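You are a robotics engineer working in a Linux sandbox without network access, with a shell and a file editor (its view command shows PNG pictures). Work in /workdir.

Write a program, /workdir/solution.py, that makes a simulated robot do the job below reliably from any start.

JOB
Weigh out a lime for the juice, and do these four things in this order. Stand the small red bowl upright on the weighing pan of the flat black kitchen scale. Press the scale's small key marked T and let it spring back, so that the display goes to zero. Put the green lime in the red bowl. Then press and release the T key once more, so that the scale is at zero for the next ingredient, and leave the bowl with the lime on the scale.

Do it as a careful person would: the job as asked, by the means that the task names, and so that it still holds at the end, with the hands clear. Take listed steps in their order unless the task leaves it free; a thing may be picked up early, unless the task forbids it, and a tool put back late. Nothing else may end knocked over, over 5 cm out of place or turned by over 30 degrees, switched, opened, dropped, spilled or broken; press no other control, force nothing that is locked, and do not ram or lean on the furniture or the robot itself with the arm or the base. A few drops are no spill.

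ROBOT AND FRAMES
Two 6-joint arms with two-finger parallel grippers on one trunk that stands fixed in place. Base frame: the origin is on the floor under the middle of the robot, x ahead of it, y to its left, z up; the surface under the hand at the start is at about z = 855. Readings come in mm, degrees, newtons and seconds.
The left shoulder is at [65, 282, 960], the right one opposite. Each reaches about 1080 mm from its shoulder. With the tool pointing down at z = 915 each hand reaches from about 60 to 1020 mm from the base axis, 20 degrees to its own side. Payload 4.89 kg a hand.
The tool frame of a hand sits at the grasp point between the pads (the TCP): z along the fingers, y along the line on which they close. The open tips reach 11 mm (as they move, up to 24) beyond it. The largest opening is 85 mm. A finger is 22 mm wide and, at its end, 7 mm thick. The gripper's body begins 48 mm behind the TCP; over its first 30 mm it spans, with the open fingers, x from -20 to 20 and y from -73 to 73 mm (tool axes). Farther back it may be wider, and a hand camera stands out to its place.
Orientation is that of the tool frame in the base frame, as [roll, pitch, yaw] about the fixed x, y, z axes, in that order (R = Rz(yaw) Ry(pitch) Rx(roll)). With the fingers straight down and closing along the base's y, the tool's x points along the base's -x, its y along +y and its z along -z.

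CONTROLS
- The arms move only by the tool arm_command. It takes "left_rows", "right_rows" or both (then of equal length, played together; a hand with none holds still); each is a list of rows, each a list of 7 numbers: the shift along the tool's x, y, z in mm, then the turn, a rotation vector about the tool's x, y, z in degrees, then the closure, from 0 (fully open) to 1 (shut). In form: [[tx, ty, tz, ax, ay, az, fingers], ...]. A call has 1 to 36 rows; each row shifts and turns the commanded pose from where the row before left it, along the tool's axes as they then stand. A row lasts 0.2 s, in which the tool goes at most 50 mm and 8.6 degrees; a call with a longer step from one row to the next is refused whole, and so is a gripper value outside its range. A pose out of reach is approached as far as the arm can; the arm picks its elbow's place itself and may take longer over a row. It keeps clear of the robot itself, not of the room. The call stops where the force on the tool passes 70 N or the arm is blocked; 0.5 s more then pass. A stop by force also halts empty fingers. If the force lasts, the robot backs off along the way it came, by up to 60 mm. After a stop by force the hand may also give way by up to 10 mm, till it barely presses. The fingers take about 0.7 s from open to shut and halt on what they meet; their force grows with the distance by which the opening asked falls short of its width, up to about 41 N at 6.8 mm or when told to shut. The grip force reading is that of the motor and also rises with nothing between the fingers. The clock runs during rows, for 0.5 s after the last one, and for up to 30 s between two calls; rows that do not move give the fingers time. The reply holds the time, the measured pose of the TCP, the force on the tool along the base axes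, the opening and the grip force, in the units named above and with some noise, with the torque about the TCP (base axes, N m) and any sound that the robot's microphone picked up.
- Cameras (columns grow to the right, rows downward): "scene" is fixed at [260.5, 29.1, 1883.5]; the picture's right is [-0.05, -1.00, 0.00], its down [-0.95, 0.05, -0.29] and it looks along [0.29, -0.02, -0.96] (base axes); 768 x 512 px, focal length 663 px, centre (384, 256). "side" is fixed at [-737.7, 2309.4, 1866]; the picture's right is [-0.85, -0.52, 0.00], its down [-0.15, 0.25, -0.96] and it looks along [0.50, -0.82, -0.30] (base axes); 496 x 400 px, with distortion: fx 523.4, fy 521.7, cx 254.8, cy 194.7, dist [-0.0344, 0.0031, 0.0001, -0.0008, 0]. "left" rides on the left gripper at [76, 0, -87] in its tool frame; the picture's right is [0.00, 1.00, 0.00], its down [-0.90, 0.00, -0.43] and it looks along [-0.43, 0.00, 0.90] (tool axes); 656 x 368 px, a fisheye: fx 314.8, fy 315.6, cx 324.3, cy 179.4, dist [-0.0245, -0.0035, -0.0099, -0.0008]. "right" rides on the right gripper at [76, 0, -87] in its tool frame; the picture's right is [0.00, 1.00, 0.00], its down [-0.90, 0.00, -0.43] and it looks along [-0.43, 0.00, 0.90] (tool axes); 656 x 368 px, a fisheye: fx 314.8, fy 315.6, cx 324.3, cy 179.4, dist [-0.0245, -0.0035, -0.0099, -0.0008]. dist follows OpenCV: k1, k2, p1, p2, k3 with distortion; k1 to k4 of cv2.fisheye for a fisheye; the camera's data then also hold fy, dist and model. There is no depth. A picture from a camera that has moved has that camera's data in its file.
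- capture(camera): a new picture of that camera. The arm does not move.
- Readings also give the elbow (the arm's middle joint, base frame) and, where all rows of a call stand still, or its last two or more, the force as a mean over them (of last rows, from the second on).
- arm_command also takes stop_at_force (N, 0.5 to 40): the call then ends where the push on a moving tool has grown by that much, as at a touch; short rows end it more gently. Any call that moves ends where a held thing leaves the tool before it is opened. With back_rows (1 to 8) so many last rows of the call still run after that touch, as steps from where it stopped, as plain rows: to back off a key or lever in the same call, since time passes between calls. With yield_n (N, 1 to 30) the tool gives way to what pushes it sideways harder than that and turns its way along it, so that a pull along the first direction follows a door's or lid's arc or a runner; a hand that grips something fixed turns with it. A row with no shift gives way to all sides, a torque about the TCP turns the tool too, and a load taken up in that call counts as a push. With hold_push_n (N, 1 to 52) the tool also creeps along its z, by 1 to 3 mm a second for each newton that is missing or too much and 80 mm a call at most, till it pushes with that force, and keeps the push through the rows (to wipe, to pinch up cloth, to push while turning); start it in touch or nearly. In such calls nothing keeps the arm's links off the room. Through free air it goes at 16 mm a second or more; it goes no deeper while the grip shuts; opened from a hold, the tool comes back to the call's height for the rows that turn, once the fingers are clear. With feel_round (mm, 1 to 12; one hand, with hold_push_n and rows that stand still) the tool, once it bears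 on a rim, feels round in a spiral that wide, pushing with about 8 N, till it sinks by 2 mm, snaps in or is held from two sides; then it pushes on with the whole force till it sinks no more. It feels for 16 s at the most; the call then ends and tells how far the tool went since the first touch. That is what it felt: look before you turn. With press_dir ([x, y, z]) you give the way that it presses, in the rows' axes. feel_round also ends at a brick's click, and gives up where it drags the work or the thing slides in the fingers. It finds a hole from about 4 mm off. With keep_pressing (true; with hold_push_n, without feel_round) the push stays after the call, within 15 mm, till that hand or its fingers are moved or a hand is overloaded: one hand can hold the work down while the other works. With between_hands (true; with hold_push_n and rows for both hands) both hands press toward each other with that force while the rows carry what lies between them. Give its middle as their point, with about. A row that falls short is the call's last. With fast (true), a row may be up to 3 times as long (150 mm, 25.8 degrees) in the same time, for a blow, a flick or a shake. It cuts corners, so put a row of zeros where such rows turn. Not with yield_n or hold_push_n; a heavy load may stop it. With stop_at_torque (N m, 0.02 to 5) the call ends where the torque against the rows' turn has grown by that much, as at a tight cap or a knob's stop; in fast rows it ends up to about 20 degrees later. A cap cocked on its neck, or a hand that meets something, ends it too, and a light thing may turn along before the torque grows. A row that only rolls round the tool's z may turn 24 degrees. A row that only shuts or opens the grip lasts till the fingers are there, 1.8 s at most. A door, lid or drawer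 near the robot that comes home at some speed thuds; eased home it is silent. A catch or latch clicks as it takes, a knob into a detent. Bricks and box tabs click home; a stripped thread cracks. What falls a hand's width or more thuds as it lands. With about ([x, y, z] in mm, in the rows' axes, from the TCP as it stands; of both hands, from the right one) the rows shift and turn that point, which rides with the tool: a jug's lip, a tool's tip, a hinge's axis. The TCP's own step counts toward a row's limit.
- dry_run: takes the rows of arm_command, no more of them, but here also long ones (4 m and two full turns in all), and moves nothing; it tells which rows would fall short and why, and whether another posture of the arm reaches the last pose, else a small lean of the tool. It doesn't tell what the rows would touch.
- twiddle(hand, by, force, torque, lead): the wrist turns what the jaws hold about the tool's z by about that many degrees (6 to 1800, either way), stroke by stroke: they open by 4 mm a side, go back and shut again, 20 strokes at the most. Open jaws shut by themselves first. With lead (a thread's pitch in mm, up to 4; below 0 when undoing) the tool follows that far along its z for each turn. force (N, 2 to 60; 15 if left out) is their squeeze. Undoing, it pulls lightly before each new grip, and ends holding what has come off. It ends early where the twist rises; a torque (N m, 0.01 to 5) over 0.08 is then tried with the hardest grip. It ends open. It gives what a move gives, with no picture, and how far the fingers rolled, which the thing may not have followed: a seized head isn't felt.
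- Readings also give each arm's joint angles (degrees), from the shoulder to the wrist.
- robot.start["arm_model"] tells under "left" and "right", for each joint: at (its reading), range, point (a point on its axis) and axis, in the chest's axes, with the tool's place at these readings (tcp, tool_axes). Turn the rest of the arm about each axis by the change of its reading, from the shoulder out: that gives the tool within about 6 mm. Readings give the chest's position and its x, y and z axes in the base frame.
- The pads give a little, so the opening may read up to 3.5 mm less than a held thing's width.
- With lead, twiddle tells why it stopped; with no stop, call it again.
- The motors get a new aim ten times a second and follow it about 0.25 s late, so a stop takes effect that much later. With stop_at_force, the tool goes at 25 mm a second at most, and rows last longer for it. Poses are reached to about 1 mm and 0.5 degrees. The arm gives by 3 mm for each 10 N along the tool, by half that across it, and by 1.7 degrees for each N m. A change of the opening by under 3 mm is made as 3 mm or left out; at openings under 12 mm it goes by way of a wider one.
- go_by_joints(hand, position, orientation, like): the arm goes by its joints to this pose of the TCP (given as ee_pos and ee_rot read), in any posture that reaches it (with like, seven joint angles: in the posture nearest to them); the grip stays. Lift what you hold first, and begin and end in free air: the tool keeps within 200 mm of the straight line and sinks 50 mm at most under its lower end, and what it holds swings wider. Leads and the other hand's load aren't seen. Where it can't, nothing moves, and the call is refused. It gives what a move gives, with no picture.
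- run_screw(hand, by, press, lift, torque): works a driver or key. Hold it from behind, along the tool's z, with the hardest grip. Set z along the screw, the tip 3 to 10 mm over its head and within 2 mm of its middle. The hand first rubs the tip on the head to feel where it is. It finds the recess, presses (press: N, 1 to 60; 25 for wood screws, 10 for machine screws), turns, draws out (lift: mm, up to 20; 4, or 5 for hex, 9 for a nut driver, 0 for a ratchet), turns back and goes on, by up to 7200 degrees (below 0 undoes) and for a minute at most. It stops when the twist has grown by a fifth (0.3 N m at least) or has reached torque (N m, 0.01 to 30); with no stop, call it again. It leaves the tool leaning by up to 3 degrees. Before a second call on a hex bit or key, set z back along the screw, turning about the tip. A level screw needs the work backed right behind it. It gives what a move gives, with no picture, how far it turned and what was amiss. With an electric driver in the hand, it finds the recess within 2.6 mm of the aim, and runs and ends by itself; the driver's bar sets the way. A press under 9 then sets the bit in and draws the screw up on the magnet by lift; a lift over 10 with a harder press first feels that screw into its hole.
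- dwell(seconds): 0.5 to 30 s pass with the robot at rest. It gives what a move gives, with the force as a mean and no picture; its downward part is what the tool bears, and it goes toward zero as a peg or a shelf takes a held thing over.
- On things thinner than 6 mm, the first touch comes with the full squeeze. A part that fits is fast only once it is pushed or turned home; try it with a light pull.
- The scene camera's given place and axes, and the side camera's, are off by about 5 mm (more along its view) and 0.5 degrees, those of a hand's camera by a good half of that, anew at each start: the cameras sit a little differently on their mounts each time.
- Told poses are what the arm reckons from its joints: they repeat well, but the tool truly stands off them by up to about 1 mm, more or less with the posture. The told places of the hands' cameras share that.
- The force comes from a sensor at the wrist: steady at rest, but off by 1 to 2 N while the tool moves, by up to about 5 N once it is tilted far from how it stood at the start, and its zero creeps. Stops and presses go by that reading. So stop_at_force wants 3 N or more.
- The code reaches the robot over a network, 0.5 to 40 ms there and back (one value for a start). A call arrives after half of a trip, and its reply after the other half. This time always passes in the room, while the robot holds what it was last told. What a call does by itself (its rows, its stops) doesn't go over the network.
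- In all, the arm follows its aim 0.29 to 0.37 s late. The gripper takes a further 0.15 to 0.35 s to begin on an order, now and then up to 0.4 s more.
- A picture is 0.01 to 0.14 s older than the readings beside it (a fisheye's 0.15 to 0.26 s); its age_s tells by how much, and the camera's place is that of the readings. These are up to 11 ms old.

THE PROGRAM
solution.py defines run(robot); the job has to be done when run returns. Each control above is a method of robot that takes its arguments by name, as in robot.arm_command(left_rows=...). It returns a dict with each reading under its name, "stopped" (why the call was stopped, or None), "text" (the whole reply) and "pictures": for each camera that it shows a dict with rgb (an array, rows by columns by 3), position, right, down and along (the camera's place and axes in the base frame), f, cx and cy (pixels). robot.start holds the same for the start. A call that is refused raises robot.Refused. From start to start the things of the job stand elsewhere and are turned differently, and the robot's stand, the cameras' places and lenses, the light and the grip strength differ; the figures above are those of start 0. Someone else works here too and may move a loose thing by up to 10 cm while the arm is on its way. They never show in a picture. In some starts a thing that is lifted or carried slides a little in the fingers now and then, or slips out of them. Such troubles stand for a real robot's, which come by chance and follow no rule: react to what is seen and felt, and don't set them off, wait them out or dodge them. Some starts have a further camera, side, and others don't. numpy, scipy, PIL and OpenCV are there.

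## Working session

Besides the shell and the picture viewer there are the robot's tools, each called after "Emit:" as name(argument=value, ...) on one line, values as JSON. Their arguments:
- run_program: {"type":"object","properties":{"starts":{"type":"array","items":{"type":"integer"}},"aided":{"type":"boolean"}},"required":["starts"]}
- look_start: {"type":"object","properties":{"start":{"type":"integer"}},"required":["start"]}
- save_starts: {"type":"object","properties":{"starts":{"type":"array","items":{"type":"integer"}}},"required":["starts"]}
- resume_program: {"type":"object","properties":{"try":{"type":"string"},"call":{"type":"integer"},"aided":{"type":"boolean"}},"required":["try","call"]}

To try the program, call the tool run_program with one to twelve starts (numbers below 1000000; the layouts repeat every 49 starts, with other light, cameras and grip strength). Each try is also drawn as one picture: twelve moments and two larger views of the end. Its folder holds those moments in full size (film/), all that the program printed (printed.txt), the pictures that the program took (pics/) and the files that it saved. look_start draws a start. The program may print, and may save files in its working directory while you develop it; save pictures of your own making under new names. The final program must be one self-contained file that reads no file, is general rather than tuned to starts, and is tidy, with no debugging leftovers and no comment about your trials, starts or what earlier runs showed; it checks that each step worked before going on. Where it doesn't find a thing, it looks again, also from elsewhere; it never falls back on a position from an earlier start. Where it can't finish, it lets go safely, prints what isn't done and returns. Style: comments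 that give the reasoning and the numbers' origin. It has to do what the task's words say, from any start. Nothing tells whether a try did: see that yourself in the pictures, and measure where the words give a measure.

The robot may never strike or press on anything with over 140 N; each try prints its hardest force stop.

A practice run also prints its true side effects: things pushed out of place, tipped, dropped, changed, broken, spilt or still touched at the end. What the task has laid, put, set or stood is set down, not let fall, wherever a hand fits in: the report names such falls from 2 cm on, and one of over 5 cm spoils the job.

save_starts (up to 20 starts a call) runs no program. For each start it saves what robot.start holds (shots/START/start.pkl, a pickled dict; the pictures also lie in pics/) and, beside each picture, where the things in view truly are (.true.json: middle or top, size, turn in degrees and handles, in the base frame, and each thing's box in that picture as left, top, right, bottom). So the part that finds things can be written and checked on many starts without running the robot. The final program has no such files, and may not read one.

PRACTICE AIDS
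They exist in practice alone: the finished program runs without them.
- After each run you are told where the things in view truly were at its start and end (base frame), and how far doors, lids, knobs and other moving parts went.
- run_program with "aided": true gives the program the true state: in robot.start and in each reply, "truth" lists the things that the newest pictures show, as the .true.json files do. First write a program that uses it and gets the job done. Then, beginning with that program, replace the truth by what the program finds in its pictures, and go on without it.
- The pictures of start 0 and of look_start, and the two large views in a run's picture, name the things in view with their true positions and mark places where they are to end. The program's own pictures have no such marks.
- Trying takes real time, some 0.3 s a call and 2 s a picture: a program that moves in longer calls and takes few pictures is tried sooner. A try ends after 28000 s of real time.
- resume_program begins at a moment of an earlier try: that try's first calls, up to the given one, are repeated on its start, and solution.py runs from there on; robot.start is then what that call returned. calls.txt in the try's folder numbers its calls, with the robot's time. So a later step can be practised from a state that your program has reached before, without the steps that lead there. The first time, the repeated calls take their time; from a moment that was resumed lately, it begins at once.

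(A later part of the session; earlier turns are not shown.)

Emit:
run_program(starts=[2964,2979,2982,2953,2978,2976,2961,2967,2963,2987,2951,2004])

```text
start 2964: the program ran to its end; ended at 239 s after 101 calls; force stops 0; side effects: none; picture: runs/022_start2964/film.png
truly, at the start (base frame, mm): dip bowl middle [355.0, 922.0, 871.0], turned -65.0 degrees; kitchen scale pan top [691.0, 296.0, 873.0], turned -45.0 degrees; kitchen scale tare button middle [657.0, 183.0, 874.0], slid to -0.0 (shut 0.0, open 2.0); lime middle [532.0, 417.0, 876.0], turned 139.0 degrees; blender jar middle [445.0, 648.0, 1126.0], turned -25.0 degrees; blender lid middle [424.0, 658.0, 1244.0], turned -25.0 degrees; blender dial middle [367.0, 577.0, 930.0], turned to 0.0 degrees (shut 0.0, open 90.0); carrot piece middle [435.0, 407.0, 870.0], turned -45.0 degrees; herb tea box middle [481.0, 582.0, 1381.0], turned -38.0 degrees; carrot piece middle [464.0, 379.0, 870.0], turned -45.0 degrees; anise tea box middle [577.0, 476.0, 1381.0], turned -47.0 degrees; blender base middle [424.0, 658.0, 947.0], turned -35.0 degrees; carrot piece middle [492.0, 351.0, 870.0], turned -45.0 degrees; herb tea box middle [543.0, 645.0, 1381.0], turned -50.0 degrees; anise tea box middle [644.0, 540.0, 1381.0], turned -47.0 degrees; balloon whisk middle [693.0, 665.0, 1150.0], turned -45.0 degrees
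truly, at the end (base frame, mm): dip bowl middle [691.0, 297.0, 889.0], turned -127.0 degrees; kitchen scale pan top [691.0, 296.0, 873.0], turned -45.0 degrees; kitchen scale tare button middle [657.0, 183.0, 874.0], slid to -0.0 (shut 0.0, open 2.0); lime middle [701.0, 312.0, 898.0], turned 124.0 degrees; kitchen scale middle [679.0, 283.0, 864.0], turned -45.0 degrees; carrot piece middle [492.0, 351.0, 870.0], turned -45.0 degrees; carrot piece middle [464.0, 379.0, 870.0], turned -45.0 degrees; carrot piece middle [435.0, 407.0, 870.0], turned -45.0 degrees; chilli jar middle [710.0, 346.0, 1388.0], turned -52.0 degrees; turmeric jar middle [755.0, 308.0, 1388.0], turned -7.0 degrees; oregano jar middle [797.0, 254.0, 1388.0], turned -85.0 degrees; evaporated milk tin middle [963.0, 92.0, 905.0], turned -109.0 degrees; jam cabinet door middle [887.0, 78.0, 1308.0], turned to 0.0 degrees (shut 0.0, open 92.0); chilli jar middle [757.0, 397.0, 1388.0], turned -75.0 degrees; caramel jar middle [963.0, 90.0, 1220.0], turned -63.0 degrees; skimmer middle [750.0, 609.0, 1136.0], turned -45.0 degrees
truly, parts that move: kitchen scale tare button slides from 0 (shut) to 2 (open) mm: -0 at the start, -0 to 1.5 on the way, -0 at the end; blender dial turns from 0 (shut) to 90 (open) degrees: 0 at the start, 0 to 0 on the way, 0 at the end; jam cabinet door turns from 0 (shut) to 92 (open) degrees: 0 at the start, 0 to 0 on the way, 0 at the end; juicer dial turns from 0 (shut) to 60 (open) degrees: 0 at the start, 0 to 0 on the way, 0 at the end; linen drawer slides from 0 (shut) to 300 (open) mm: 0 at the start, 0 to 0 on the way, 0 at the end
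Done: the bowl with the lime is on the scale, and the display reads 0 g.

start 2979: the program ran to its end; ended at 260 s after 127 calls; force stops 0; side effects: none; picture: runs/022_start2979/film.png
truly, at the start (base frame, mm): kitchen scale pan top [296.0, -691.0, 873.0], turned -135.0 degrees; kitchen scale tare button middle [183.0, -657.0, 874.0], slid to -0.0 (shut 0.0, open 2.0); lime middle [516.0, -510.0, 876.0], turned -42.0 degrees; carrot piece middle [379.0, -464.0, 870.0], turned -135.0 degrees; carrot piece middle [351.0, -492.0, 870.0], turned -135.0 degrees; carrot piece middle [407.0, -436.0, 870.0], turned -135.0 degrees; blender dial middle [577.0, -367.0, 930.0], turned to 0.0 degrees (shut 0.0, open 90.0); blender jar middle [648.0, -445.0, 1126.0], turned -115.0 degrees; kitchen scale middle [283.0, -679.0, 864.0], turned -135.0 degrees; blender base middle [658.0, -424.0, 947.0], turned -125.0 degrees; anise tea box middle [476.0, -577.0, 1381.0], turned -137.0 degrees; blender lid middle [658.0, -424.0, 1244.0], turned -115.0 degrees; cumin jar middle [396.0, -664.0, 1388.0], turned 173.0 degrees; skimmer middle [609.0, -750.0, 1136.0], turned -135.0 degrees; balloon whisk middle [665.0, -693.0, 1150.0], turned -135.0 degrees; blender base plug middle [728.0, -657.0, 1000.0], turned -135.0 degrees
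truly, at the end (base frame, mm): dip bowl middle [297.0, -693.0, 889.0], turned 150.0 degrees; kitchen scale pan top [296.0, -691.0, 873.0], turned -135.0 degrees; kitchen scale tare button middle [183.0, -657.0, 874.0], slid to -0.0 (shut 0.0, open 2.0); lime middle [297.0, -693.0, 899.0], turned -87.0 degrees; kitchen scale middle [283.0, -679.0, 864.0], turned -135.0 degrees; carrot piece middle [351.0, -492.0, 870.0], turned -135.0 degrees; carrot piece middle [379.0, -464.0, 870.0], turned -135.0 degrees; carrot piece middle [407.0, -436.0, 870.0], turned -135.0 degrees; cumin jar middle [396.0, -664.0, 1388.0], turned 173.0 degrees; oregano jar middle [254.0, -797.0, 1388.0], turned -175.0 degrees; chilli jar middle [397.0, -757.0, 1388.0], turned -165.0 degrees; skimmer middle [609.0, -750.0, 1136.0], turned -135.0 degrees; jam cabinet door middle [78.0, -887.0, 1308.0], turned to 0.0 degrees (shut 0.0, open 92.0); evaporated milk tin middle [92.0, -963.0, 905.0], turned 161.0 degrees; anise tea box middle [476.0, -577.0, 1381.0], turned -137.0 degrees; linen drawer middle [328.0, -700.0, 650.0], slid to 0.0 (shut 0.0, open 300.0)
truly, parts that move: kitchen scale tare button slides from 0 (shut) to 2 (open) mm: -0 at the start, -0 to 1.6 on the way, -0 at the end; blender dial turns from 0 (shut) to 90 (open) degrees: 0 at the start, 0 to 0 on the way, 0 at the end; tea cabinet door turns from 0 (shut) to 92 (open) degrees: 0 at the start, 0 to 0 on the way, 0 at the end; juicer dial turns from 0 (shut) to 60 (open) degrees: 0 at the start, 0 to 0 on the way, 0 at the end; linen drawer slides from 0 (shut) to 300 (open) mm: 0 at the start, 0 to 0 on the way, 0 at the end; jam cabinet door turns from 0 (shut) to 92 (open) degrees: 0 at the start, 0 to 0 on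 the way, 0 at the end
Done: the bowl with the lime is on the scale, and the display reads 0 g.

start 2982: the program ran to its end; ended at 175 s after 91 calls; force stops 0; side effects: none; picture: runs/022_start2982/film.png
truly, at the start (base frame, mm): dip bowl middle [801.0, 295.0, 871.0], turned 14.0 degrees; kitchen scale pan top [598.0, -380.0, 873.0], turned -90.0 degrees; kitchen scale tare button middle [494.0, -435.0, 874.0], slid to -0.0 (shut 0.0, open 2.0); lime middle [629.0, -201.0, 876.0], turned -45.0 degrees; blender jar middle [673.0, 43.0, 1126.0], turned -70.0 degrees; blender lid middle [665.0, 65.0, 1244.0], turned -70.0 degrees; blender dial middle [567.0, 48.0, 930.0], turned to 0.0 degrees (shut 0.0, open 90.0); blender base middle [665.0, 65.0, 947.0], turned -80.0 degrees; mug middle [650.0, 151.0, 1389.0], turned -125.0 degrees; carrot piece middle [496.0, -200.0, 870.0], turned -90.0 degrees; wooden spoon middle [681.0, 322.0, 1000.0], turned -85.0 degrees; wooden turner middle [670.0, 340.0, 1012.0], turned -90.0 degrees; carrot piece middle [496.0, -120.0, 870.0], turned -90.0 degrees; carrot piece middle [496.0, -160.0, 870.0], turned -90.0 degrees; kitchen scale middle [580.0, -380.0, 864.0], turned -90.0 degrees; wooden spoon middle [658.0, 357.0, 1016.0], turned -90.0 degrees
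truly, at the end (base frame, mm): dip bowl middle [597.0, -377.0, 889.0], turned -68.0 degrees; kitchen scale pan top [598.0, -380.0, 873.0], turned -90.0 degrees; kitchen scale tare button middle [494.0, -435.0, 874.0], slid to -0.0 (shut 0.0, open 2.0); lime middle [599.0, -360.0, 898.0], turned -143.0 degrees; kitchen scale middle [580.0, -380.0, 864.0], turned -90.0 degrees; carrot piece middle [496.0, -200.0, 870.0], turned -90.0 degrees; blender dial middle [567.0, 48.0, 930.0], turned to 0.0 degrees (shut 0.0, open 90.0); carrot piece middle [496.0, -160.0, 870.0], turned -90.0 degrees; blender jar middle [673.0, 43.0, 1126.0], turned -70.0 degrees; blender lid middle [665.0, 65.0, 1244.0], turned -70.0 degrees; carrot piece middle [496.0, -120.0, 870.0], turned -90.0 degrees; blender base middle [665.0, 65.0, 947.0], turned -80.0 degrees; cumin jar middle [650.0, -290.0, 1388.0], turned -142.0 degrees; chilli jar middle [716.0, -355.0, 1388.0], turned -120.0 degrees; skimmer middle [861.0, -200.0, 1136.0], turned -90.0 degrees; jam cabinet door middle [582.0, -672.0, 1308.0], turned to 0.0 degrees (shut 0.0, open 92.0)
truly, parts that move: kitchen scale tare button slides from 0 (shut) to 2 (open) mm: -0 at the start, -0 to 1.5 on the way, -0 at the end; blender dial turns from 0 (shut) to 90 (open) degrees: 0 at the start, 0 to 0 on the way, 0 at the end; juicer dial turns from 0 (shut) to 60 (open) degrees: 0 at the start, 0 to 0 on the way, 0 at the end; jam cabinet door turns from 0 (shut) to 92 (open) degrees: 0 at the start, 0 to 0 on the way, 0 at the end; linen drawer slides from 0 (shut) to 300 (open) mm: 0 at the start, 0 to 0 on the way, 0 at the end; tin cabinet door turns from 0 (shut) to 92 (open) degrees: 0 at the start, 0 to 0 on the way, 0 at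 the end
Done: the bowl with the lime is on the scale, and the display reads 0 g.

start 2953: the program ran to its end; ended at 169 s after 95 calls; force stops 0; side effects: none; picture: runs/022_start2953/film.png
truly, at the start (base frame, mm): dip bowl middle [935.0, 362.0, 871.0], turned 12.0 degrees; kitchen scale pan top [698.0, -330.0, 873.0], turned -90.0 degrees; kitchen scale tare button middle [594.0, -385.0, 874.0], slid to -0.0 (shut 0.0, open 2.0); lime middle [667.0, -147.0, 876.0], turned 89.0 degrees; blender lid middle [765.0, 115.0, 1244.0], turned -70.0 degrees; wooden turner middle [771.0, 390.0, 1012.0], turned -90.0 degrees; blender jar middle [773.0, 93.0, 1126.0], turned -70.0 degrees; wooden spoon middle [758.0, 407.0, 1016.0], turned -90.0 degrees; wooden spoon middle [781.0, 372.0, 1000.0], turned -85.0 degrees; carrot piece middle [596.0, -150.0, 870.0], turned -90.0 degrees; mug middle [743.0, 310.0, 1391.0], turned -115.0 degrees; mug middle [750.0, 201.0, 1389.0], turned -125.0 degrees; carrot piece middle [596.0, -110.0, 870.0], turned -90.0 degrees; blender dial middle [668.0, 98.0, 930.0], turned to 0.0 degrees (shut 0.0, open 90.0); kitchen scale middle [680.0, -330.0, 864.0], turned -90.0 degrees; carrot piece middle [596.0, -70.0, 870.0], turned -90.0 degrees
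truly, at the end (base frame, mm): dip bowl middle [696.0, -328.0, 889.0], turned -57.0 degrees; kitchen scale pan top [698.0, -330.0, 873.0], turned -90.0 degrees; kitchen scale tare button middle [594.0, -385.0, 874.0], slid to -0.0 (shut 0.0, open 2.0); lime middle [686.0, -313.0, 897.0], turned 28.0 degrees; kitchen scale middle [680.0, -330.0, 864.0], turned -90.0 degrees; carrot piece middle [596.0, -150.0, 870.0], turned -90.0 degrees; carrot piece middle [596.0, -110.0, 870.0], turned -90.0 degrees; carrot piece middle [596.0, -70.0, 870.0], turned -90.0 degrees; evaporated milk tin middle [744.0, -564.0, 905.0], turned -80.0 degrees; blender dial middle [668.0, 98.0, 930.0], turned to 0.0 degrees (shut 0.0, open 90.0); jam jar middle [744.0, -563.0, 1227.0], turned -123.0 degrees; blender jar middle [773.0, 93.0, 1126.0], turned -70.0 degrees; blender lid middle [765.0, 115.0, 1244.0], turned -70.0 degrees; chilli jar middle [746.0, -308.0, 1388.0], turned -97.0 degrees; cumin jar middle [750.0, -240.0, 1388.0], turned -142.0 degrees; oregano jar middle [742.0, -434.0, 1388.0], turned -130.0 degrees
truly, parts that move: kitchen scale tare button slides from 0 (shut) to 2 (open) mm: -0 at the start, -0 to 1.5 on the way, -0 at the end; blender dial turns from 0 (shut) to 90 (open) degrees: 0 at the start, 0 to 0 on the way, 0 at the end; juicer dial turns from 0 (shut) to 60 (open) degrees: 0 at the start, 0 to 0 on the way, 0 at the end; jam cabinet door turns from 0 (shut) to 92 (open) degrees: 0 at the start, 0 to 0 on the way, 0 at the end; linen drawer slides from 0 (shut) to 300 (open) mm: 0 at the start, 0 to 0 on the way, 0 at the end
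Done: the bowl with the lime is on the scale, and the display reads 0 g.

start 2978: the program ran to its end; ended at 174 s after 94 calls; force stops 0; side effects: none; picture: runs/022_start2978/film.png
truly, at the start (base frame, mm): dip bowl middle [937.0, 356.0, 871.0], turned -1.0 degrees; kitchen scale pan top [698.0, -330.0, 873.0], turned -90.0 degrees; kitchen scale tare button middle [594.0, -385.0, 874.0], slid to -0.0 (shut 0.0, open 2.0); lime middle [691.0, -151.0, 876.0], turned -20.0 degrees; blender lid middle [765.0, 115.0, 1244.0], turned -70.0 degrees; blender jar middle [773.0, 93.0, 1126.0], turned -70.0 degrees; blender dial middle [667.0, 98.0, 930.0], turned to 0.0 degrees (shut 0.0, open 90.0); mug middle [750.0, 201.0, 1389.0], turned -125.0 degrees; wooden turner middle [770.0, 390.0, 1012.0], turned -90.0 degrees; blender base middle [765.0, 115.0, 947.0], turned -80.0 degrees; wooden spoon middle [781.0, 372.0, 1000.0], turned -85.0 degrees; mug middle [743.0, 310.0, 1391.0], turned -115.0 degrees; wooden spoon middle [758.0, 407.0, 1016.0], turned -90.0 degrees; carrot piece middle [596.0, -150.0, 870.0], turned -90.0 degrees; turmeric jar middle [751.0, -367.0, 1388.0], turned -52.0 degrees; kitchen scale middle [680.0, -330.0, 864.0], turned -90.0 degrees
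truly, at the end (base frame, mm): dip bowl middle [695.0, -329.0, 889.0], turned -74.0 degrees; kitchen scale pan top [698.0, -330.0, 873.0], turned -90.0 degrees; kitchen scale tare button middle [594.0, -385.0, 874.0], slid to -0.0 (shut 0.0, open 2.0); lime middle [685.0, -315.0, 898.0], turned -103.0 degrees; kitchen scale middle [680.0, -330.0, 864.0], turned -90.0 degrees; carrot piece middle [596.0, -150.0, 870.0], turned -90.0 degrees; carrot piece middle [596.0, -110.0, 870.0], turned -90.0 degrees; blender dial middle [667.0, 98.0, 930.0], turned to 0.0 degrees (shut 0.0, open 90.0); carrot piece middle [596.0, -70.0, 870.0], turned -90.0 degrees; blender jar middle [773.0, 93.0, 1126.0], turned -70.0 degrees; blender lid middle [765.0, 115.0, 1244.0], turned -70.0 degrees; skimmer middle [961.0, -150.0, 1136.0], turned -90.0 degrees; jam cabinet door middle [682.0, -622.0, 1308.0], turned to 0.0 degrees (shut 0.0, open 92.0); evaporated milk tin middle [745.0, -666.0, 905.0], turned -154.0 degrees; blender base middle [765.0, 115.0, 947.0], turned -80.0 degrees; anise tea box middle [744.0, -122.0, 1381.0], turned -92.0 degrees
truly, parts that move: kitchen scale tare button slides from 0 (shut) to 2 (open) mm: -0 at the start, -0 to 1.6 on the way, -0 at the end; blender dial turns from 0 (shut) to 90 (open) degrees: 0 at the start, 0 to 0 on the way, 0 at the end; jam cabinet door turns from 0 (shut) to 92 (open) degrees: 0 at the start, 0 to 0 on the way, 0 at the end; juicer dial turns from 0 (shut) to 60 (open) degrees: 0 at the start, 0 to 0 on the way, 0 at the end; linen drawer slides from 0 (shut) to 300 (open) mm: 0 at the start, 0 to 0 on the way, 0 at the end
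Done: the bowl with the lime is on the scale, and the display reads 0 g.

start 2976: the program ran to its end; ended at 258 s after 146 calls; force stops 0; side effects: none; picture: runs/022_start2976/film.png
truly, at the start (base frame, mm): dip bowl middle [930.0, 451.0, 871.0], turned 91.0 degrees; kitchen scale pan top [698.0, -230.0, 873.0], turned -90.0 degrees; kitchen scale tare button middle [594.0, -285.0, 874.0], slid to -0.0 (shut 0.0, open 2.0); lime middle [703.0, -43.0, 876.0], turned 12.0 degrees; blender jar middle [773.0, 193.0, 1126.0], turned -70.0 degrees; blender lid middle [765.0, 215.0, 1244.0], turned -70.0 degrees; blender dial middle [667.0, 198.0, 930.0], turned to 0.0 degrees (shut 0.0, open 90.0); carrot piece middle [596.0, -50.0, 870.0], turned -90.0 degrees; wooden turner middle [770.0, 490.0, 1012.0], turned -90.0 degrees; kitchen scale middle [680.0, -230.0, 864.0], turned -90.0 degrees; wooden spoon middle [758.0, 507.0, 1016.0], turned -90.0 degrees; wooden spoon middle [781.0, 472.0, 1000.0], turned -85.0 degrees; mug middle [750.0, 301.0, 1389.0], turned -125.0 degrees; carrot piece middle [596.0, -10.0, 870.0], turned -90.0 degrees; mug middle [743.0, 410.0, 1391.0], turned -115.0 degrees; turmeric jar middle [751.0, -267.0, 1388.0], turned -52.0 degrees
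truly, at the end (base frame, mm): dip bowl middle [696.0, -229.0, 889.0], turned 22.0 degrees; kitchen scale pan top [698.0, -230.0, 873.0], turned -90.0 degrees; kitchen scale tare button middle [594.0, -285.0, 874.0], slid to -0.0 (shut 0.0, open 2.0); lime middle [682.0, -220.0, 897.0], turned 2.0 degrees; kitchen scale middle [680.0, -230.0, 864.0], turned -90.0 degrees; carrot piece middle [596.0, -50.0, 870.0], turned -90.0 degrees; carrot piece middle [596.0, -10.0, 870.0], turned -90.0 degrees; carrot piece middle [596.0, 30.0, 870.0], turned -90.0 degrees; turmeric jar middle [751.0, -267.0, 1388.0], turned -52.0 degrees; oregano jar middle [743.0, -334.0, 1388.0], turned -130.0 degrees; evaporated milk tin middle [745.0, -566.0, 905.0], turned -154.0 degrees; jam cabinet door middle [682.0, -522.0, 1308.0], turned to 0.0 degrees (shut 0.0, open 92.0); caramel jar middle [744.0, -568.0, 1220.0], turned -108.0 degrees; skimmer middle [961.0, -50.0, 1136.0], turned -90.0 degrees; linen drawer middle [727.0, -213.0, 650.0], slid to 0.0 (shut 0.0, open 300.0); anise tea box middle [744.0, -22.0, 1381.0], turned -92.0 degrees
truly, parts that move: kitchen scale tare button slides from 0 (shut) to 2 (open) mm: -0 at the start, -0 to 1.5 on the way, -0 at the end; blender dial turns from 0 (shut) to 90 (open) degrees: 0 at the start, 0 to 0 on the way, 0 at the end; jam cabinet door turns from 0 (shut) to 92 (open) degrees: 0 at the start, 0 to 0 on the way, 0 at the end; tea cabinet door turns from 0 (shut) to 92 (open) degrees: 0 at the start, 0 to 0 on the way, 0 at the end; juicer dial turns from 0 (shut) to 60 (open) degrees: 0 at the start, 0 to 0 on the way, 0 at the end; linen drawer slides from 0 (shut) to 300 (open) mm: 0 at the start, 0 to 0 on the way,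 0 at the end
Done: the bowl with the lime is on the scale, and the display reads 0 g.

start 2961: the program ran to its end; ended at 212 s after 94 calls; force stops 0; side effects: none; picture: runs/022_start2961/film.png
truly, at the start (base frame, mm): dip bowl middle [982.0, 442.0, 871.0], turned 33.0 degrees; kitchen scale pan top [748.0, -230.0, 873.0], turned -90.0 degrees; kitchen scale tare button middle [644.0, -285.0, 874.0], slid to -0.0 (shut 0.0, open 2.0); lime middle [771.0, 65.0, 876.0], turned -45.0 degrees; carrot piece middle [646.0, -50.0, 870.0], turned -90.0 degrees; kitchen scale middle [730.0, -230.0, 864.0], turned -90.0 degrees; carrot piece middle [646.0, -10.0, 870.0], turned -90.0 degrees; carrot piece middle [646.0, 30.0, 870.0], turned -90.0 degrees; cumin jar middle [800.0, -140.0, 1388.0], turned -142.0 degrees; oregano jar middle [792.0, -334.0, 1388.0], turned -130.0 degrees; anise tea box middle [794.0, -22.0, 1381.0], turned -92.0 degrees; jam cabinet door middle [732.0, -523.0, 1308.0], turned to 0.0 degrees (shut 0.0, open 92.0); chilli jar middle [866.0, -205.0, 1388.0], turned -120.0 degrees; cumin jar middle [873.0, -140.0, 1388.0], turned -96.0 degrees; wooden spoon middle [808.0, 507.0, 1016.0], turned -90.0 degrees
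truly, at the end (base frame, mm): dip bowl middle [748.0, -231.0, 889.0], turned -47.0 degrees; kitchen scale pan top [748.0, -230.0, 873.0], turned -90.0 degrees; kitchen scale tare button middle [644.0, -285.0, 874.0], slid to -0.0 (shut 0.0, open 2.0); lime middle [730.0, -227.0, 897.0], turned -99.0 degrees; kitchen scale middle [730.0, -230.0, 864.0], turned -90.0 degrees; carrot piece middle [646.0, -50.0, 870.0], turned -90.0 degrees; carrot piece middle [646.0, -10.0, 870.0], turned -90.0 degrees; carrot piece middle [646.0, 30.0, 870.0], turned -90.0 degrees; cumin jar middle [800.0, -140.0, 1388.0], turned -142.0 degrees; oregano jar middle [792.0, -334.0, 1388.0], turned -130.0 degrees; evaporated milk tin middle [795.0, -566.0, 905.0], turned -154.0 degrees; jam cabinet door middle [732.0, -523.0, 1308.0], turned to 0.0 degrees (shut 0.0, open 92.0); caramel jar middle [794.0, -568.0, 1220.0], turned -108.0 degrees; chilli jar middle [866.0, -205.0, 1388.0], turned -120.0 degrees; skimmer middle [1010.0, -50.0, 1136.0], turned -90.0 degrees; linen drawer middle [777.0, -214.0, 650.0], slid to 0.0 (shut 0.0, open 300.0)
truly, parts that move: kitchen scale tare button slides from 0 (shut) to 2 (open) mm: -0 at the start, -0 to 1.6 on the way, -0 at the end; jam cabinet door turns from 0 (shut) to 92 (open) degrees: 0 at the start, 0 to 0 on the way, 0 at the end; blender dial turns from 0 (shut) to 90 (open) degrees: 0 at the start, 0 to 0 on the way, 0 at the end; tea cabinet door turns from 0 (shut) to 92 (open) degrees: 0 at the start, 0 to 0 on the way, 0 at the end; spice cabinet door turns from 0 (shut) to 92 (open) degrees: 0 at the start, 0 to 0 on the way, 0 at the end; juicer dial turns from 0 (shut) to 60 (open) degrees: 0 at the start, 0 to 0 on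 the way, 0 at the end; linen drawer slides from 0 (shut) to 300 (open) mm: 0 at the start, 0 to 0 on the way, 0 at the end
Done: the bowl with the lime is on the scale, and the display reads 0 g.

start 2967: the program ran to its end; ended at 206 s after 96 calls; force stops 0; side effects: none; picture: runs/022_start2967/film.png
truly, at the start (base frame, mm): dip bowl middle [928.0, 437.0, 871.0], turned 59.0 degrees; kitchen scale pan top [698.0, -230.0, 873.0], turned -90.0 degrees; kitchen scale tare button middle [594.0, -285.0, 874.0], slid to -0.0 (shut 0.0, open 2.0); lime middle [703.0, 46.0, 876.0], turned 14.0 degrees; carrot piece middle [596.0, -50.0, 870.0], turned -90.0 degrees; carrot piece middle [596.0, -10.0, 870.0], turned -90.0 degrees; cumin jar middle [750.0, -140.0, 1388.0], turned -142.0 degrees; carrot piece middle [596.0, 30.0, 870.0], turned -90.0 degrees; anise tea box middle [744.0, -22.0, 1381.0], turned -92.0 degrees; kitchen scale middle [680.0, -230.0, 864.0], turned -90.0 degrees; cumin jar middle [823.0, -140.0, 1388.0], turned -96.0 degrees; chilli jar middle [816.0, -205.0, 1388.0], turned -120.0 degrees; oregano jar middle [743.0, -334.0, 1388.0], turned -130.0 degrees; turmeric jar middle [825.0, -270.0, 1388.0], turned -32.0 degrees; blender jar middle [773.0, 193.0, 1126.0], turned -70.0 degrees; blender dial middle [667.0, 198.0, 930.0], turned to 0.0 degrees (shut 0.0, open 90.0)
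truly, at the end (base frame, mm): dip bowl middle [699.0, -228.0, 889.0], turned -17.0 degrees; kitchen scale pan top [698.0, -230.0, 873.0], turned -90.0 degrees; kitchen scale tare button middle [594.0, -285.0, 874.0], slid to -0.0 (shut 0.0, open 2.0); lime middle [688.0, -213.0, 898.0], turned -69.0 degrees; kitchen scale middle [680.0, -230.0, 864.0], turned -90.0 degrees; carrot piece middle [596.0, -50.0, 870.0], turned -90.0 degrees; blender jar middle [773.0, 193.0, 1126.0], turned -70.0 degrees; carrot piece middle [596.0, -10.0, 870.0], turned -90.0 degrees; blender dial middle [667.0, 198.0, 930.0], turned to 0.0 degrees (shut 0.0, open 90.0); blender lid middle [765.0, 215.0, 1244.0], turned -70.0 degrees; wooden turner middle [770.0, 490.0, 1012.0], turned -90.0 degrees; wooden spoon middle [758.0, 507.0, 1016.0], turned -89.0 degrees; wooden spoon middle [781.0, 472.0, 1000.0], turned -85.0 degrees; carrot piece middle [596.0, 30.0, 870.0], turned -90.0 degrees; blender base middle [765.0, 215.0, 947.0], turned -80.0 degrees; mug middle [750.0, 301.0, 1389.0], turned -125.0 degrees
truly, parts that move: kitchen scale tare button slides from 0 (shut) to 2 (open) mm: -0 at the start, -0 to 1.5 on the way, -0 at the end; blender dial turns from 0 (shut) to 90 (open) degrees: 0 at the start, 0 to 0 on the way, 0 at the end; juicer dial turns from 0 (shut) to 60 (open) degrees: 0 at the start, 0 to 0 on the way, 0 at the end; jam cabinet door turns from 0 (shut) to 92 (open) degrees: 0 at the start, 0 to 0 on the way, 0 at the end; linen drawer slides from 0 (shut) to 300 (open) mm: 0 at the start, 0 to 0 on the way, 0 at the end
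Done: the bowl with the lime is on the scale, and the display reads 0 g.

start 2963: the program ran to its end; ended at 170 s after 95 calls; force stops 0; side effects: none; picture: runs/022_start2963/film.png
truly, at the start (base frame, mm): dip bowl middle [926.0, 340.0, 871.0], turned 71.0 degrees; kitchen scale pan top [698.0, -330.0, 873.0], turned -90.0 degrees; kitchen scale tare button middle [594.0, -385.0, 874.0], slid to -0.0 (shut 0.0, open 2.0); lime middle [701.0, -176.0, 876.0], turned 75.0 degrees; blender jar middle [773.0, 93.0, 1126.0], turned -70.0 degrees; wooden turner middle [771.0, 390.0, 1012.0], turned -90.0 degrees; wooden spoon middle [781.0, 372.0, 1000.0], turned -85.0 degrees; wooden spoon middle [758.0, 407.0, 1016.0], turned -90.0 degrees; blender lid middle [765.0, 115.0, 1244.0], turned -70.0 degrees; blender dial middle [668.0, 98.0, 930.0], turned to 0.0 degrees (shut 0.0, open 90.0); carrot piece middle [596.0, -150.0, 870.0], turned -90.0 degrees; blender base middle [765.0, 115.0, 947.0], turned -80.0 degrees; carrot piece middle [596.0, -110.0, 870.0], turned -90.0 degrees; utensil holder middle [772.0, 390.0, 940.0], turned -90.0 degrees; carrot piece middle [596.0, -70.0, 870.0], turned -90.0 degrees; kitchen scale middle [680.0, -330.0, 864.0], turned -90.0 degrees
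truly, at the end (base frame, mm): dip bowl middle [697.0, -332.0, 889.0], turned -3.0 degrees; kitchen scale pan top [698.0, -330.0, 873.0], turned -90.0 degrees; kitchen scale tare button middle [594.0, -385.0, 874.0], slid to -0.0 (shut 0.0, open 2.0); lime middle [692.0, -316.0, 897.0], turned 10.0 degrees; kitchen scale middle [680.0, -330.0, 864.0], turned -90.0 degrees; carrot piece middle [596.0, -150.0, 870.0], turned -90.0 degrees; carrot piece middle [596.0, -110.0, 870.0], turned -90.0 degrees; carrot piece middle [596.0, -70.0, 870.0], turned -90.0 degrees; oregano jar middle [742.0, -434.0, 1388.0], turned -130.0 degrees; blender dial middle [668.0, 98.0, 930.0], turned to 0.0 degrees (shut 0.0, open 90.0); skimmer middle [960.0, -150.0, 1136.0], turned -90.0 degrees; jam cabinet door middle [682.0, -623.0, 1308.0], turned to 0.0 degrees (shut 0.0, open 92.0); evaporated milk tin middle [745.0, -666.0, 905.0], turned -154.0 degrees; anise tea box middle [744.0, -122.0, 1381.0], turned -92.0 degrees; blender jar middle [773.0, 93.0, 1126.0], turned -70.0 degrees; blender lid middle [765.0, 115.0, 1244.0], turned -70.0 degrees
truly, parts that move: kitchen scale tare button slides from 0 (shut) to 2 (open) mm: -0 at the start, -0 to 1.5 on the way, -0 at the end; blender dial turns from 0 (shut) to 90 (open) degrees: 0 at the start, 0 to 0 on the way, 0 at the end; juicer dial turns from 0 (shut) to 60 (open) degrees: 0 at the start, 0 to 0 on the way, 0 at the end; jam cabinet door turns from 0 (shut) to 92 (open) degrees: 0 at the start, 0 to 0 on the way, 0 at the end; linen drawer slides from 0 (shut) to 300 (open) mm: 0 at the start, 0 to 0 on the way, 0 at the end; tin cabinet door turns from 0 (shut) to 92 (open) degrees: 0 at the start, 0 to 0 on the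 way, 0 at the end
Done: the bowl with the lime is on the scale, and the display reads 0 g.

start 2987: the program ran to its end; ended at 176 s after 95 calls; force stops 0; side effects: none; picture: runs/022_start2987/film.png
truly, at the start (base frame, mm): dip bowl middle [988.0, 375.0, 871.0], turned 168.0 degrees; kitchen scale pan top [748.0, -280.0, 873.0], turned -90.0 degrees; kitchen scale tare button middle [644.0, -335.0, 874.0], slid to -0.0 (shut 0.0, open 2.0); lime middle [720.0, -75.0, 876.0], turned 152.0 degrees; carrot piece middle [646.0, -100.0, 870.0], turned -90.0 degrees; carrot piece middle [646.0, -60.0, 870.0], turned -90.0 degrees; anise tea box middle [794.0, -72.0, 1381.0], turned -92.0 degrees; carrot piece middle [646.0, -20.0, 870.0], turned -90.0 degrees; blender lid middle [815.0, 165.0, 1244.0], turned -70.0 degrees; blender jar middle [823.0, 143.0, 1126.0], turned -70.0 degrees; blender dial middle [717.0, 148.0, 930.0], turned to 0.0 degrees (shut 0.0, open 90.0); turmeric jar middle [801.0, -317.0, 1388.0], turned -52.0 degrees; mug middle [800.0, 251.0, 1389.0], turned -125.0 degrees; kitchen scale middle [730.0, -280.0, 864.0], turned -90.0 degrees; mug middle [793.0, 360.0, 1391.0], turned -115.0 degrees; wooden turner middle [820.0, 440.0, 1012.0], turned -90.0 degrees
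truly, at the end (base frame, mm): dip bowl middle [749.0, -279.0, 889.0], turned 122.0 degrees; kitchen scale pan top [748.0, -280.0, 873.0], turned -90.0 degrees; kitchen scale tare button middle [644.0, -335.0, 874.0], slid to -0.0 (shut 0.0, open 2.0); lime middle [738.0, -263.0, 898.0], turned 69.0 degrees; kitchen scale middle [730.0, -280.0, 864.0], turned -90.0 degrees; carrot piece middle [646.0, -100.0, 870.0], turned -90.0 degrees; carrot piece middle [646.0, -60.0, 870.0], turned -90.0 degrees; carrot piece middle [646.0, -20.0, 870.0], turned -90.0 degrees; blender dial middle [717.0, 148.0, 930.0], turned to 0.0 degrees (shut 0.0, open 90.0); blender jar middle [823.0, 143.0, 1126.0], turned -70.0 degrees; blender lid middle [815.0, 165.0, 1244.0], turned -70.0 degrees; turmeric jar middle [801.0, -317.0, 1388.0], turned -52.0 degrees; oregano jar middle [793.0, -384.0, 1388.0], turned -130.0 degrees; evaporated milk tin middle [795.0, -616.0, 905.0], turned -154.0 degrees; blender base middle [815.0, 165.0, 947.0], turned -80.0 degrees; jam cabinet door middle [732.0, -572.0, 1308.0], turned to 0.0 degrees (shut 0.0, open 92.0)
truly, parts that move: kitchen scale tare button slides from 0 (shut) to 2 (open) mm: -0 at the start, -0 to 1.5 on the way, -0 at the end; blender dial turns from 0 (shut) to 90 (open) degrees: 0 at the start, 0 to 0 on the way, 0 at the end; spice cabinet door turns from 0 (shut) to 92 (open) degrees: 0 at the start, 0 to 0 on the way, 0 at the end; tea cabinet door turns from 0 (shut) to 92 (open) degrees: 0 at the start, 0 to 0 on the way, 0 at the end; juicer dial turns from 0 (shut) to 60 (open) degrees: 0 at the start, 0 to 0 on the way, 0 at the end; linen drawer slides from 0 (shut) to 300 (open) mm: 0 at the start, 0 to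 0 on the way, 0 at the end; jam cabinet door turns from 0 (shut) to 92 (open) degrees: 0 at the start, 0 to 0 on the way, 0 at the end
Done: the bowl with the lime is on the scale, and the display reads 0 g.

start 2951: the program ran to its end; ended at 248 s after 116 calls; force stops 0; side effects: none; picture: runs/022_start2951/film.png
truly, at the start (base frame, mm): dip bowl middle [983.0, 380.0, 871.0], turned 157.0 degrees; kitchen scale pan top [748.0, -280.0, 873.0], turned -90.0 degrees; kitchen scale tare button middle [644.0, -335.0, 874.0], slid to -0.0 (shut 0.0, open 2.0); lime middle [780.0, -60.0, 876.0], turned 8.0 degrees; carrot piece middle [646.0, -100.0, 870.0], turned -90.0 degrees; carrot piece middle [646.0, -60.0, 870.0], turned -90.0 degrees; carrot piece middle [646.0, -20.0, 870.0], turned -90.0 degrees; kitchen scale middle [730.0, -280.0, 864.0], turned -90.0 degrees; anise tea box middle [794.0, -72.0, 1381.0], turned -92.0 degrees; oregano jar middle [793.0, -384.0, 1388.0], turned -130.0 degrees; cumin jar middle [873.0, -190.0, 1388.0], turned -96.0 degrees; chilli jar middle [866.0, -255.0, 1388.0], turned -120.0 degrees; blender dial middle [717.0, 148.0, 930.0], turned to 0.0 degrees (shut 0.0, open 90.0); anise tea box middle [887.0, -73.0, 1381.0], turned -92.0 degrees; blender jar middle [823.0, 143.0, 1126.0], turned -70.0 degrees; wooden spoon middle [808.0, 457.0, 1016.0], turned -90.0 degrees
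truly, at the end (base frame, mm): dip bowl middle [748.0, -279.0, 889.0], turned 119.0 degrees; kitchen scale pan top [748.0, -280.0, 873.0], turned -90.0 degrees; kitchen scale tare button middle [644.0, -335.0, 874.0], slid to -0.0 (shut 0.0, open 2.0); lime middle [743.0, -263.0, 897.0], turned -37.0 degrees; kitchen scale middle [730.0, -280.0, 864.0], turned -90.0 degrees; carrot piece middle [646.0, -100.0, 870.0], turned -90.0 degrees; carrot piece middle [646.0, -60.0, 870.0], turned -90.0 degrees; blender dial middle [717.0, 148.0, 930.0], turned to 0.0 degrees (shut 0.0, open 90.0); carrot piece middle [646.0, -20.0, 870.0], turned -90.0 degrees; blender jar middle [823.0, 143.0, 1126.0], turned -70.0 degrees; oregano jar middle [793.0, -384.0, 1388.0], turned -130.0 degrees; blender lid middle [815.0, 165.0, 1244.0], turned -70.0 degrees; chilli jar middle [866.0, -255.0, 1388.0], turned -120.0 degrees; skimmer middle [1011.0, -100.0, 1136.0], turned -90.0 degrees; jam cabinet door middle [732.0, -572.0, 1308.0], turned to 0.0 degrees (shut 0.0, open 92.0); evaporated milk tin middle [795.0, -616.0, 905.0], turned -154.0 degrees
truly, parts that move: kitchen scale tare button slides from 0 (shut) to 2 (open) mm: -0 at the start, -0 to 1.5 on the way, -0 at the end; blender dial turns from 0 (shut) to 90 (open) degrees: 0 at the start, 0 to 0 on the way, 0 at the end; jam cabinet door turns from 0 (shut) to 92 (open) degrees: 0 at the start, 0 to 0 on the way, 0 at the end; spice cabinet door turns from 0 (shut) to 92 (open) degrees: 0 at the start, 0 to 0 on the way, 0 at the end; juicer dial turns from 0 (shut) to 60 (open) degrees: 0 at the start, 0 to 0 on the way, 0 at the end; linen drawer slides from 0 (shut) to 300 (open) mm: 0 at the start, 0 to 0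 on the way, 0 at the end
Done: the bowl with the lime is on the scale, and the display reads 0 g.

start 2004: the program ran to its end; ended at 180 s after 95 calls; force stops 0; side effects: none; picture: runs/022_start2004/film.png
truly, at the start (base frame, mm): dip bowl middle [875.0, 370.0, 871.0], turned -90.0 degrees; kitchen scale pan top [698.0, -280.0, 873.0], turned -90.0 degrees; kitchen scale tare button middle [594.0, -335.0, 874.0], slid to -0.0 (shut 0.0, open 2.0); lime middle [724.0, 27.0, 876.0], turned 80.0 degrees; carrot piece middle [596.0, -100.0, 870.0], turned -90.0 degrees; carrot piece middle [596.0, -60.0, 870.0], turned -90.0 degrees; carrot piece middle [596.0, -20.0, 870.0], turned -90.0 degrees; kitchen scale middle [680.0, -280.0, 864.0], turned -90.0 degrees; blender dial middle [667.0, 148.0, 930.0], turned to 0.0 degrees (shut 0.0, open 90.0); blender jar middle [773.0, 143.0, 1126.0], turned -70.0 degrees; wooden spoon middle [758.0, 457.0, 1016.0], turned -90.0 degrees; juicer pusher middle [800.0, 625.0, 1134.0], turned -90.0 degrees; juicer dial middle [752.0, 521.0, 925.0], turned to 0.0 degrees (shut 0.0, open 60.0); blender base middle [765.0, 165.0, 947.0], turned -80.0 degrees; blender lid middle [765.0, 165.0, 1244.0], turned -70.0 degrees; wooden turner middle [770.0, 440.0, 1012.0], turned -90.0 degrees
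truly, at the end (base frame, mm): dip bowl middle [700.0, -280.0, 889.0], turned -159.0 degrees; kitchen scale pan top [698.0, -280.0, 873.0], turned -90.0 degrees; kitchen scale tare button middle [594.0, -335.0, 874.0], slid to -0.0 (shut 0.0, open 2.0); lime middle [696.0, -280.0, 898.0], turned 137.0 degrees; kitchen scale middle [680.0, -280.0, 864.0], turned -90.0 degrees; carrot piece middle [596.0, -100.0, 870.0], turned -90.0 degrees; carrot piece middle [596.0, -60.0, 870.0], turned -90.0 degrees; carrot piece middle [596.0, -20.0, 870.0], turned -90.0 degrees; evaporated milk tin middle [745.0, -616.0, 905.0], turned -154.0 degrees; jam cabinet door middle [682.0, -572.0, 1308.0], turned to 0.0 degrees (shut 0.0, open 92.0); skimmer middle [961.0, -100.0, 1136.0], turned -90.0 degrees; linen drawer middle [727.0, -263.0, 650.0], slid to 0.0 (shut 0.0, open 300.0)
truly, parts that move: kitchen scale tare button slides from 0 (shut) to 2 (open) mm: -0 at the start, -0 to 1.5 on the way, -0 at the end; blender dial turns from 0 (shut) to 90 (open) degrees: 0 at the start, 0 to 0 on the way, 0 at the end; juicer dial turns from 0 (shut) to 60 (open) degrees: 0 at the start, 0 to 0 on the way, 0 at the end; plate cabinet door turns from 0 (shut) to 92 (open) degrees: 0 at the start, 0 to 0 on the way, 0 at the end; jam cabinet door turns from 0 (shut) to 92 (open) degrees: 0 at the start, 0 to 0 on the way, 0 at the end; linen drawer slides from 0 (shut) to 300 (open) mm: 0 at the start, 0 to 0 on the way, 0 at the end
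Done: the bowl with the lime is on the scale, and the display reads 0 g.
```

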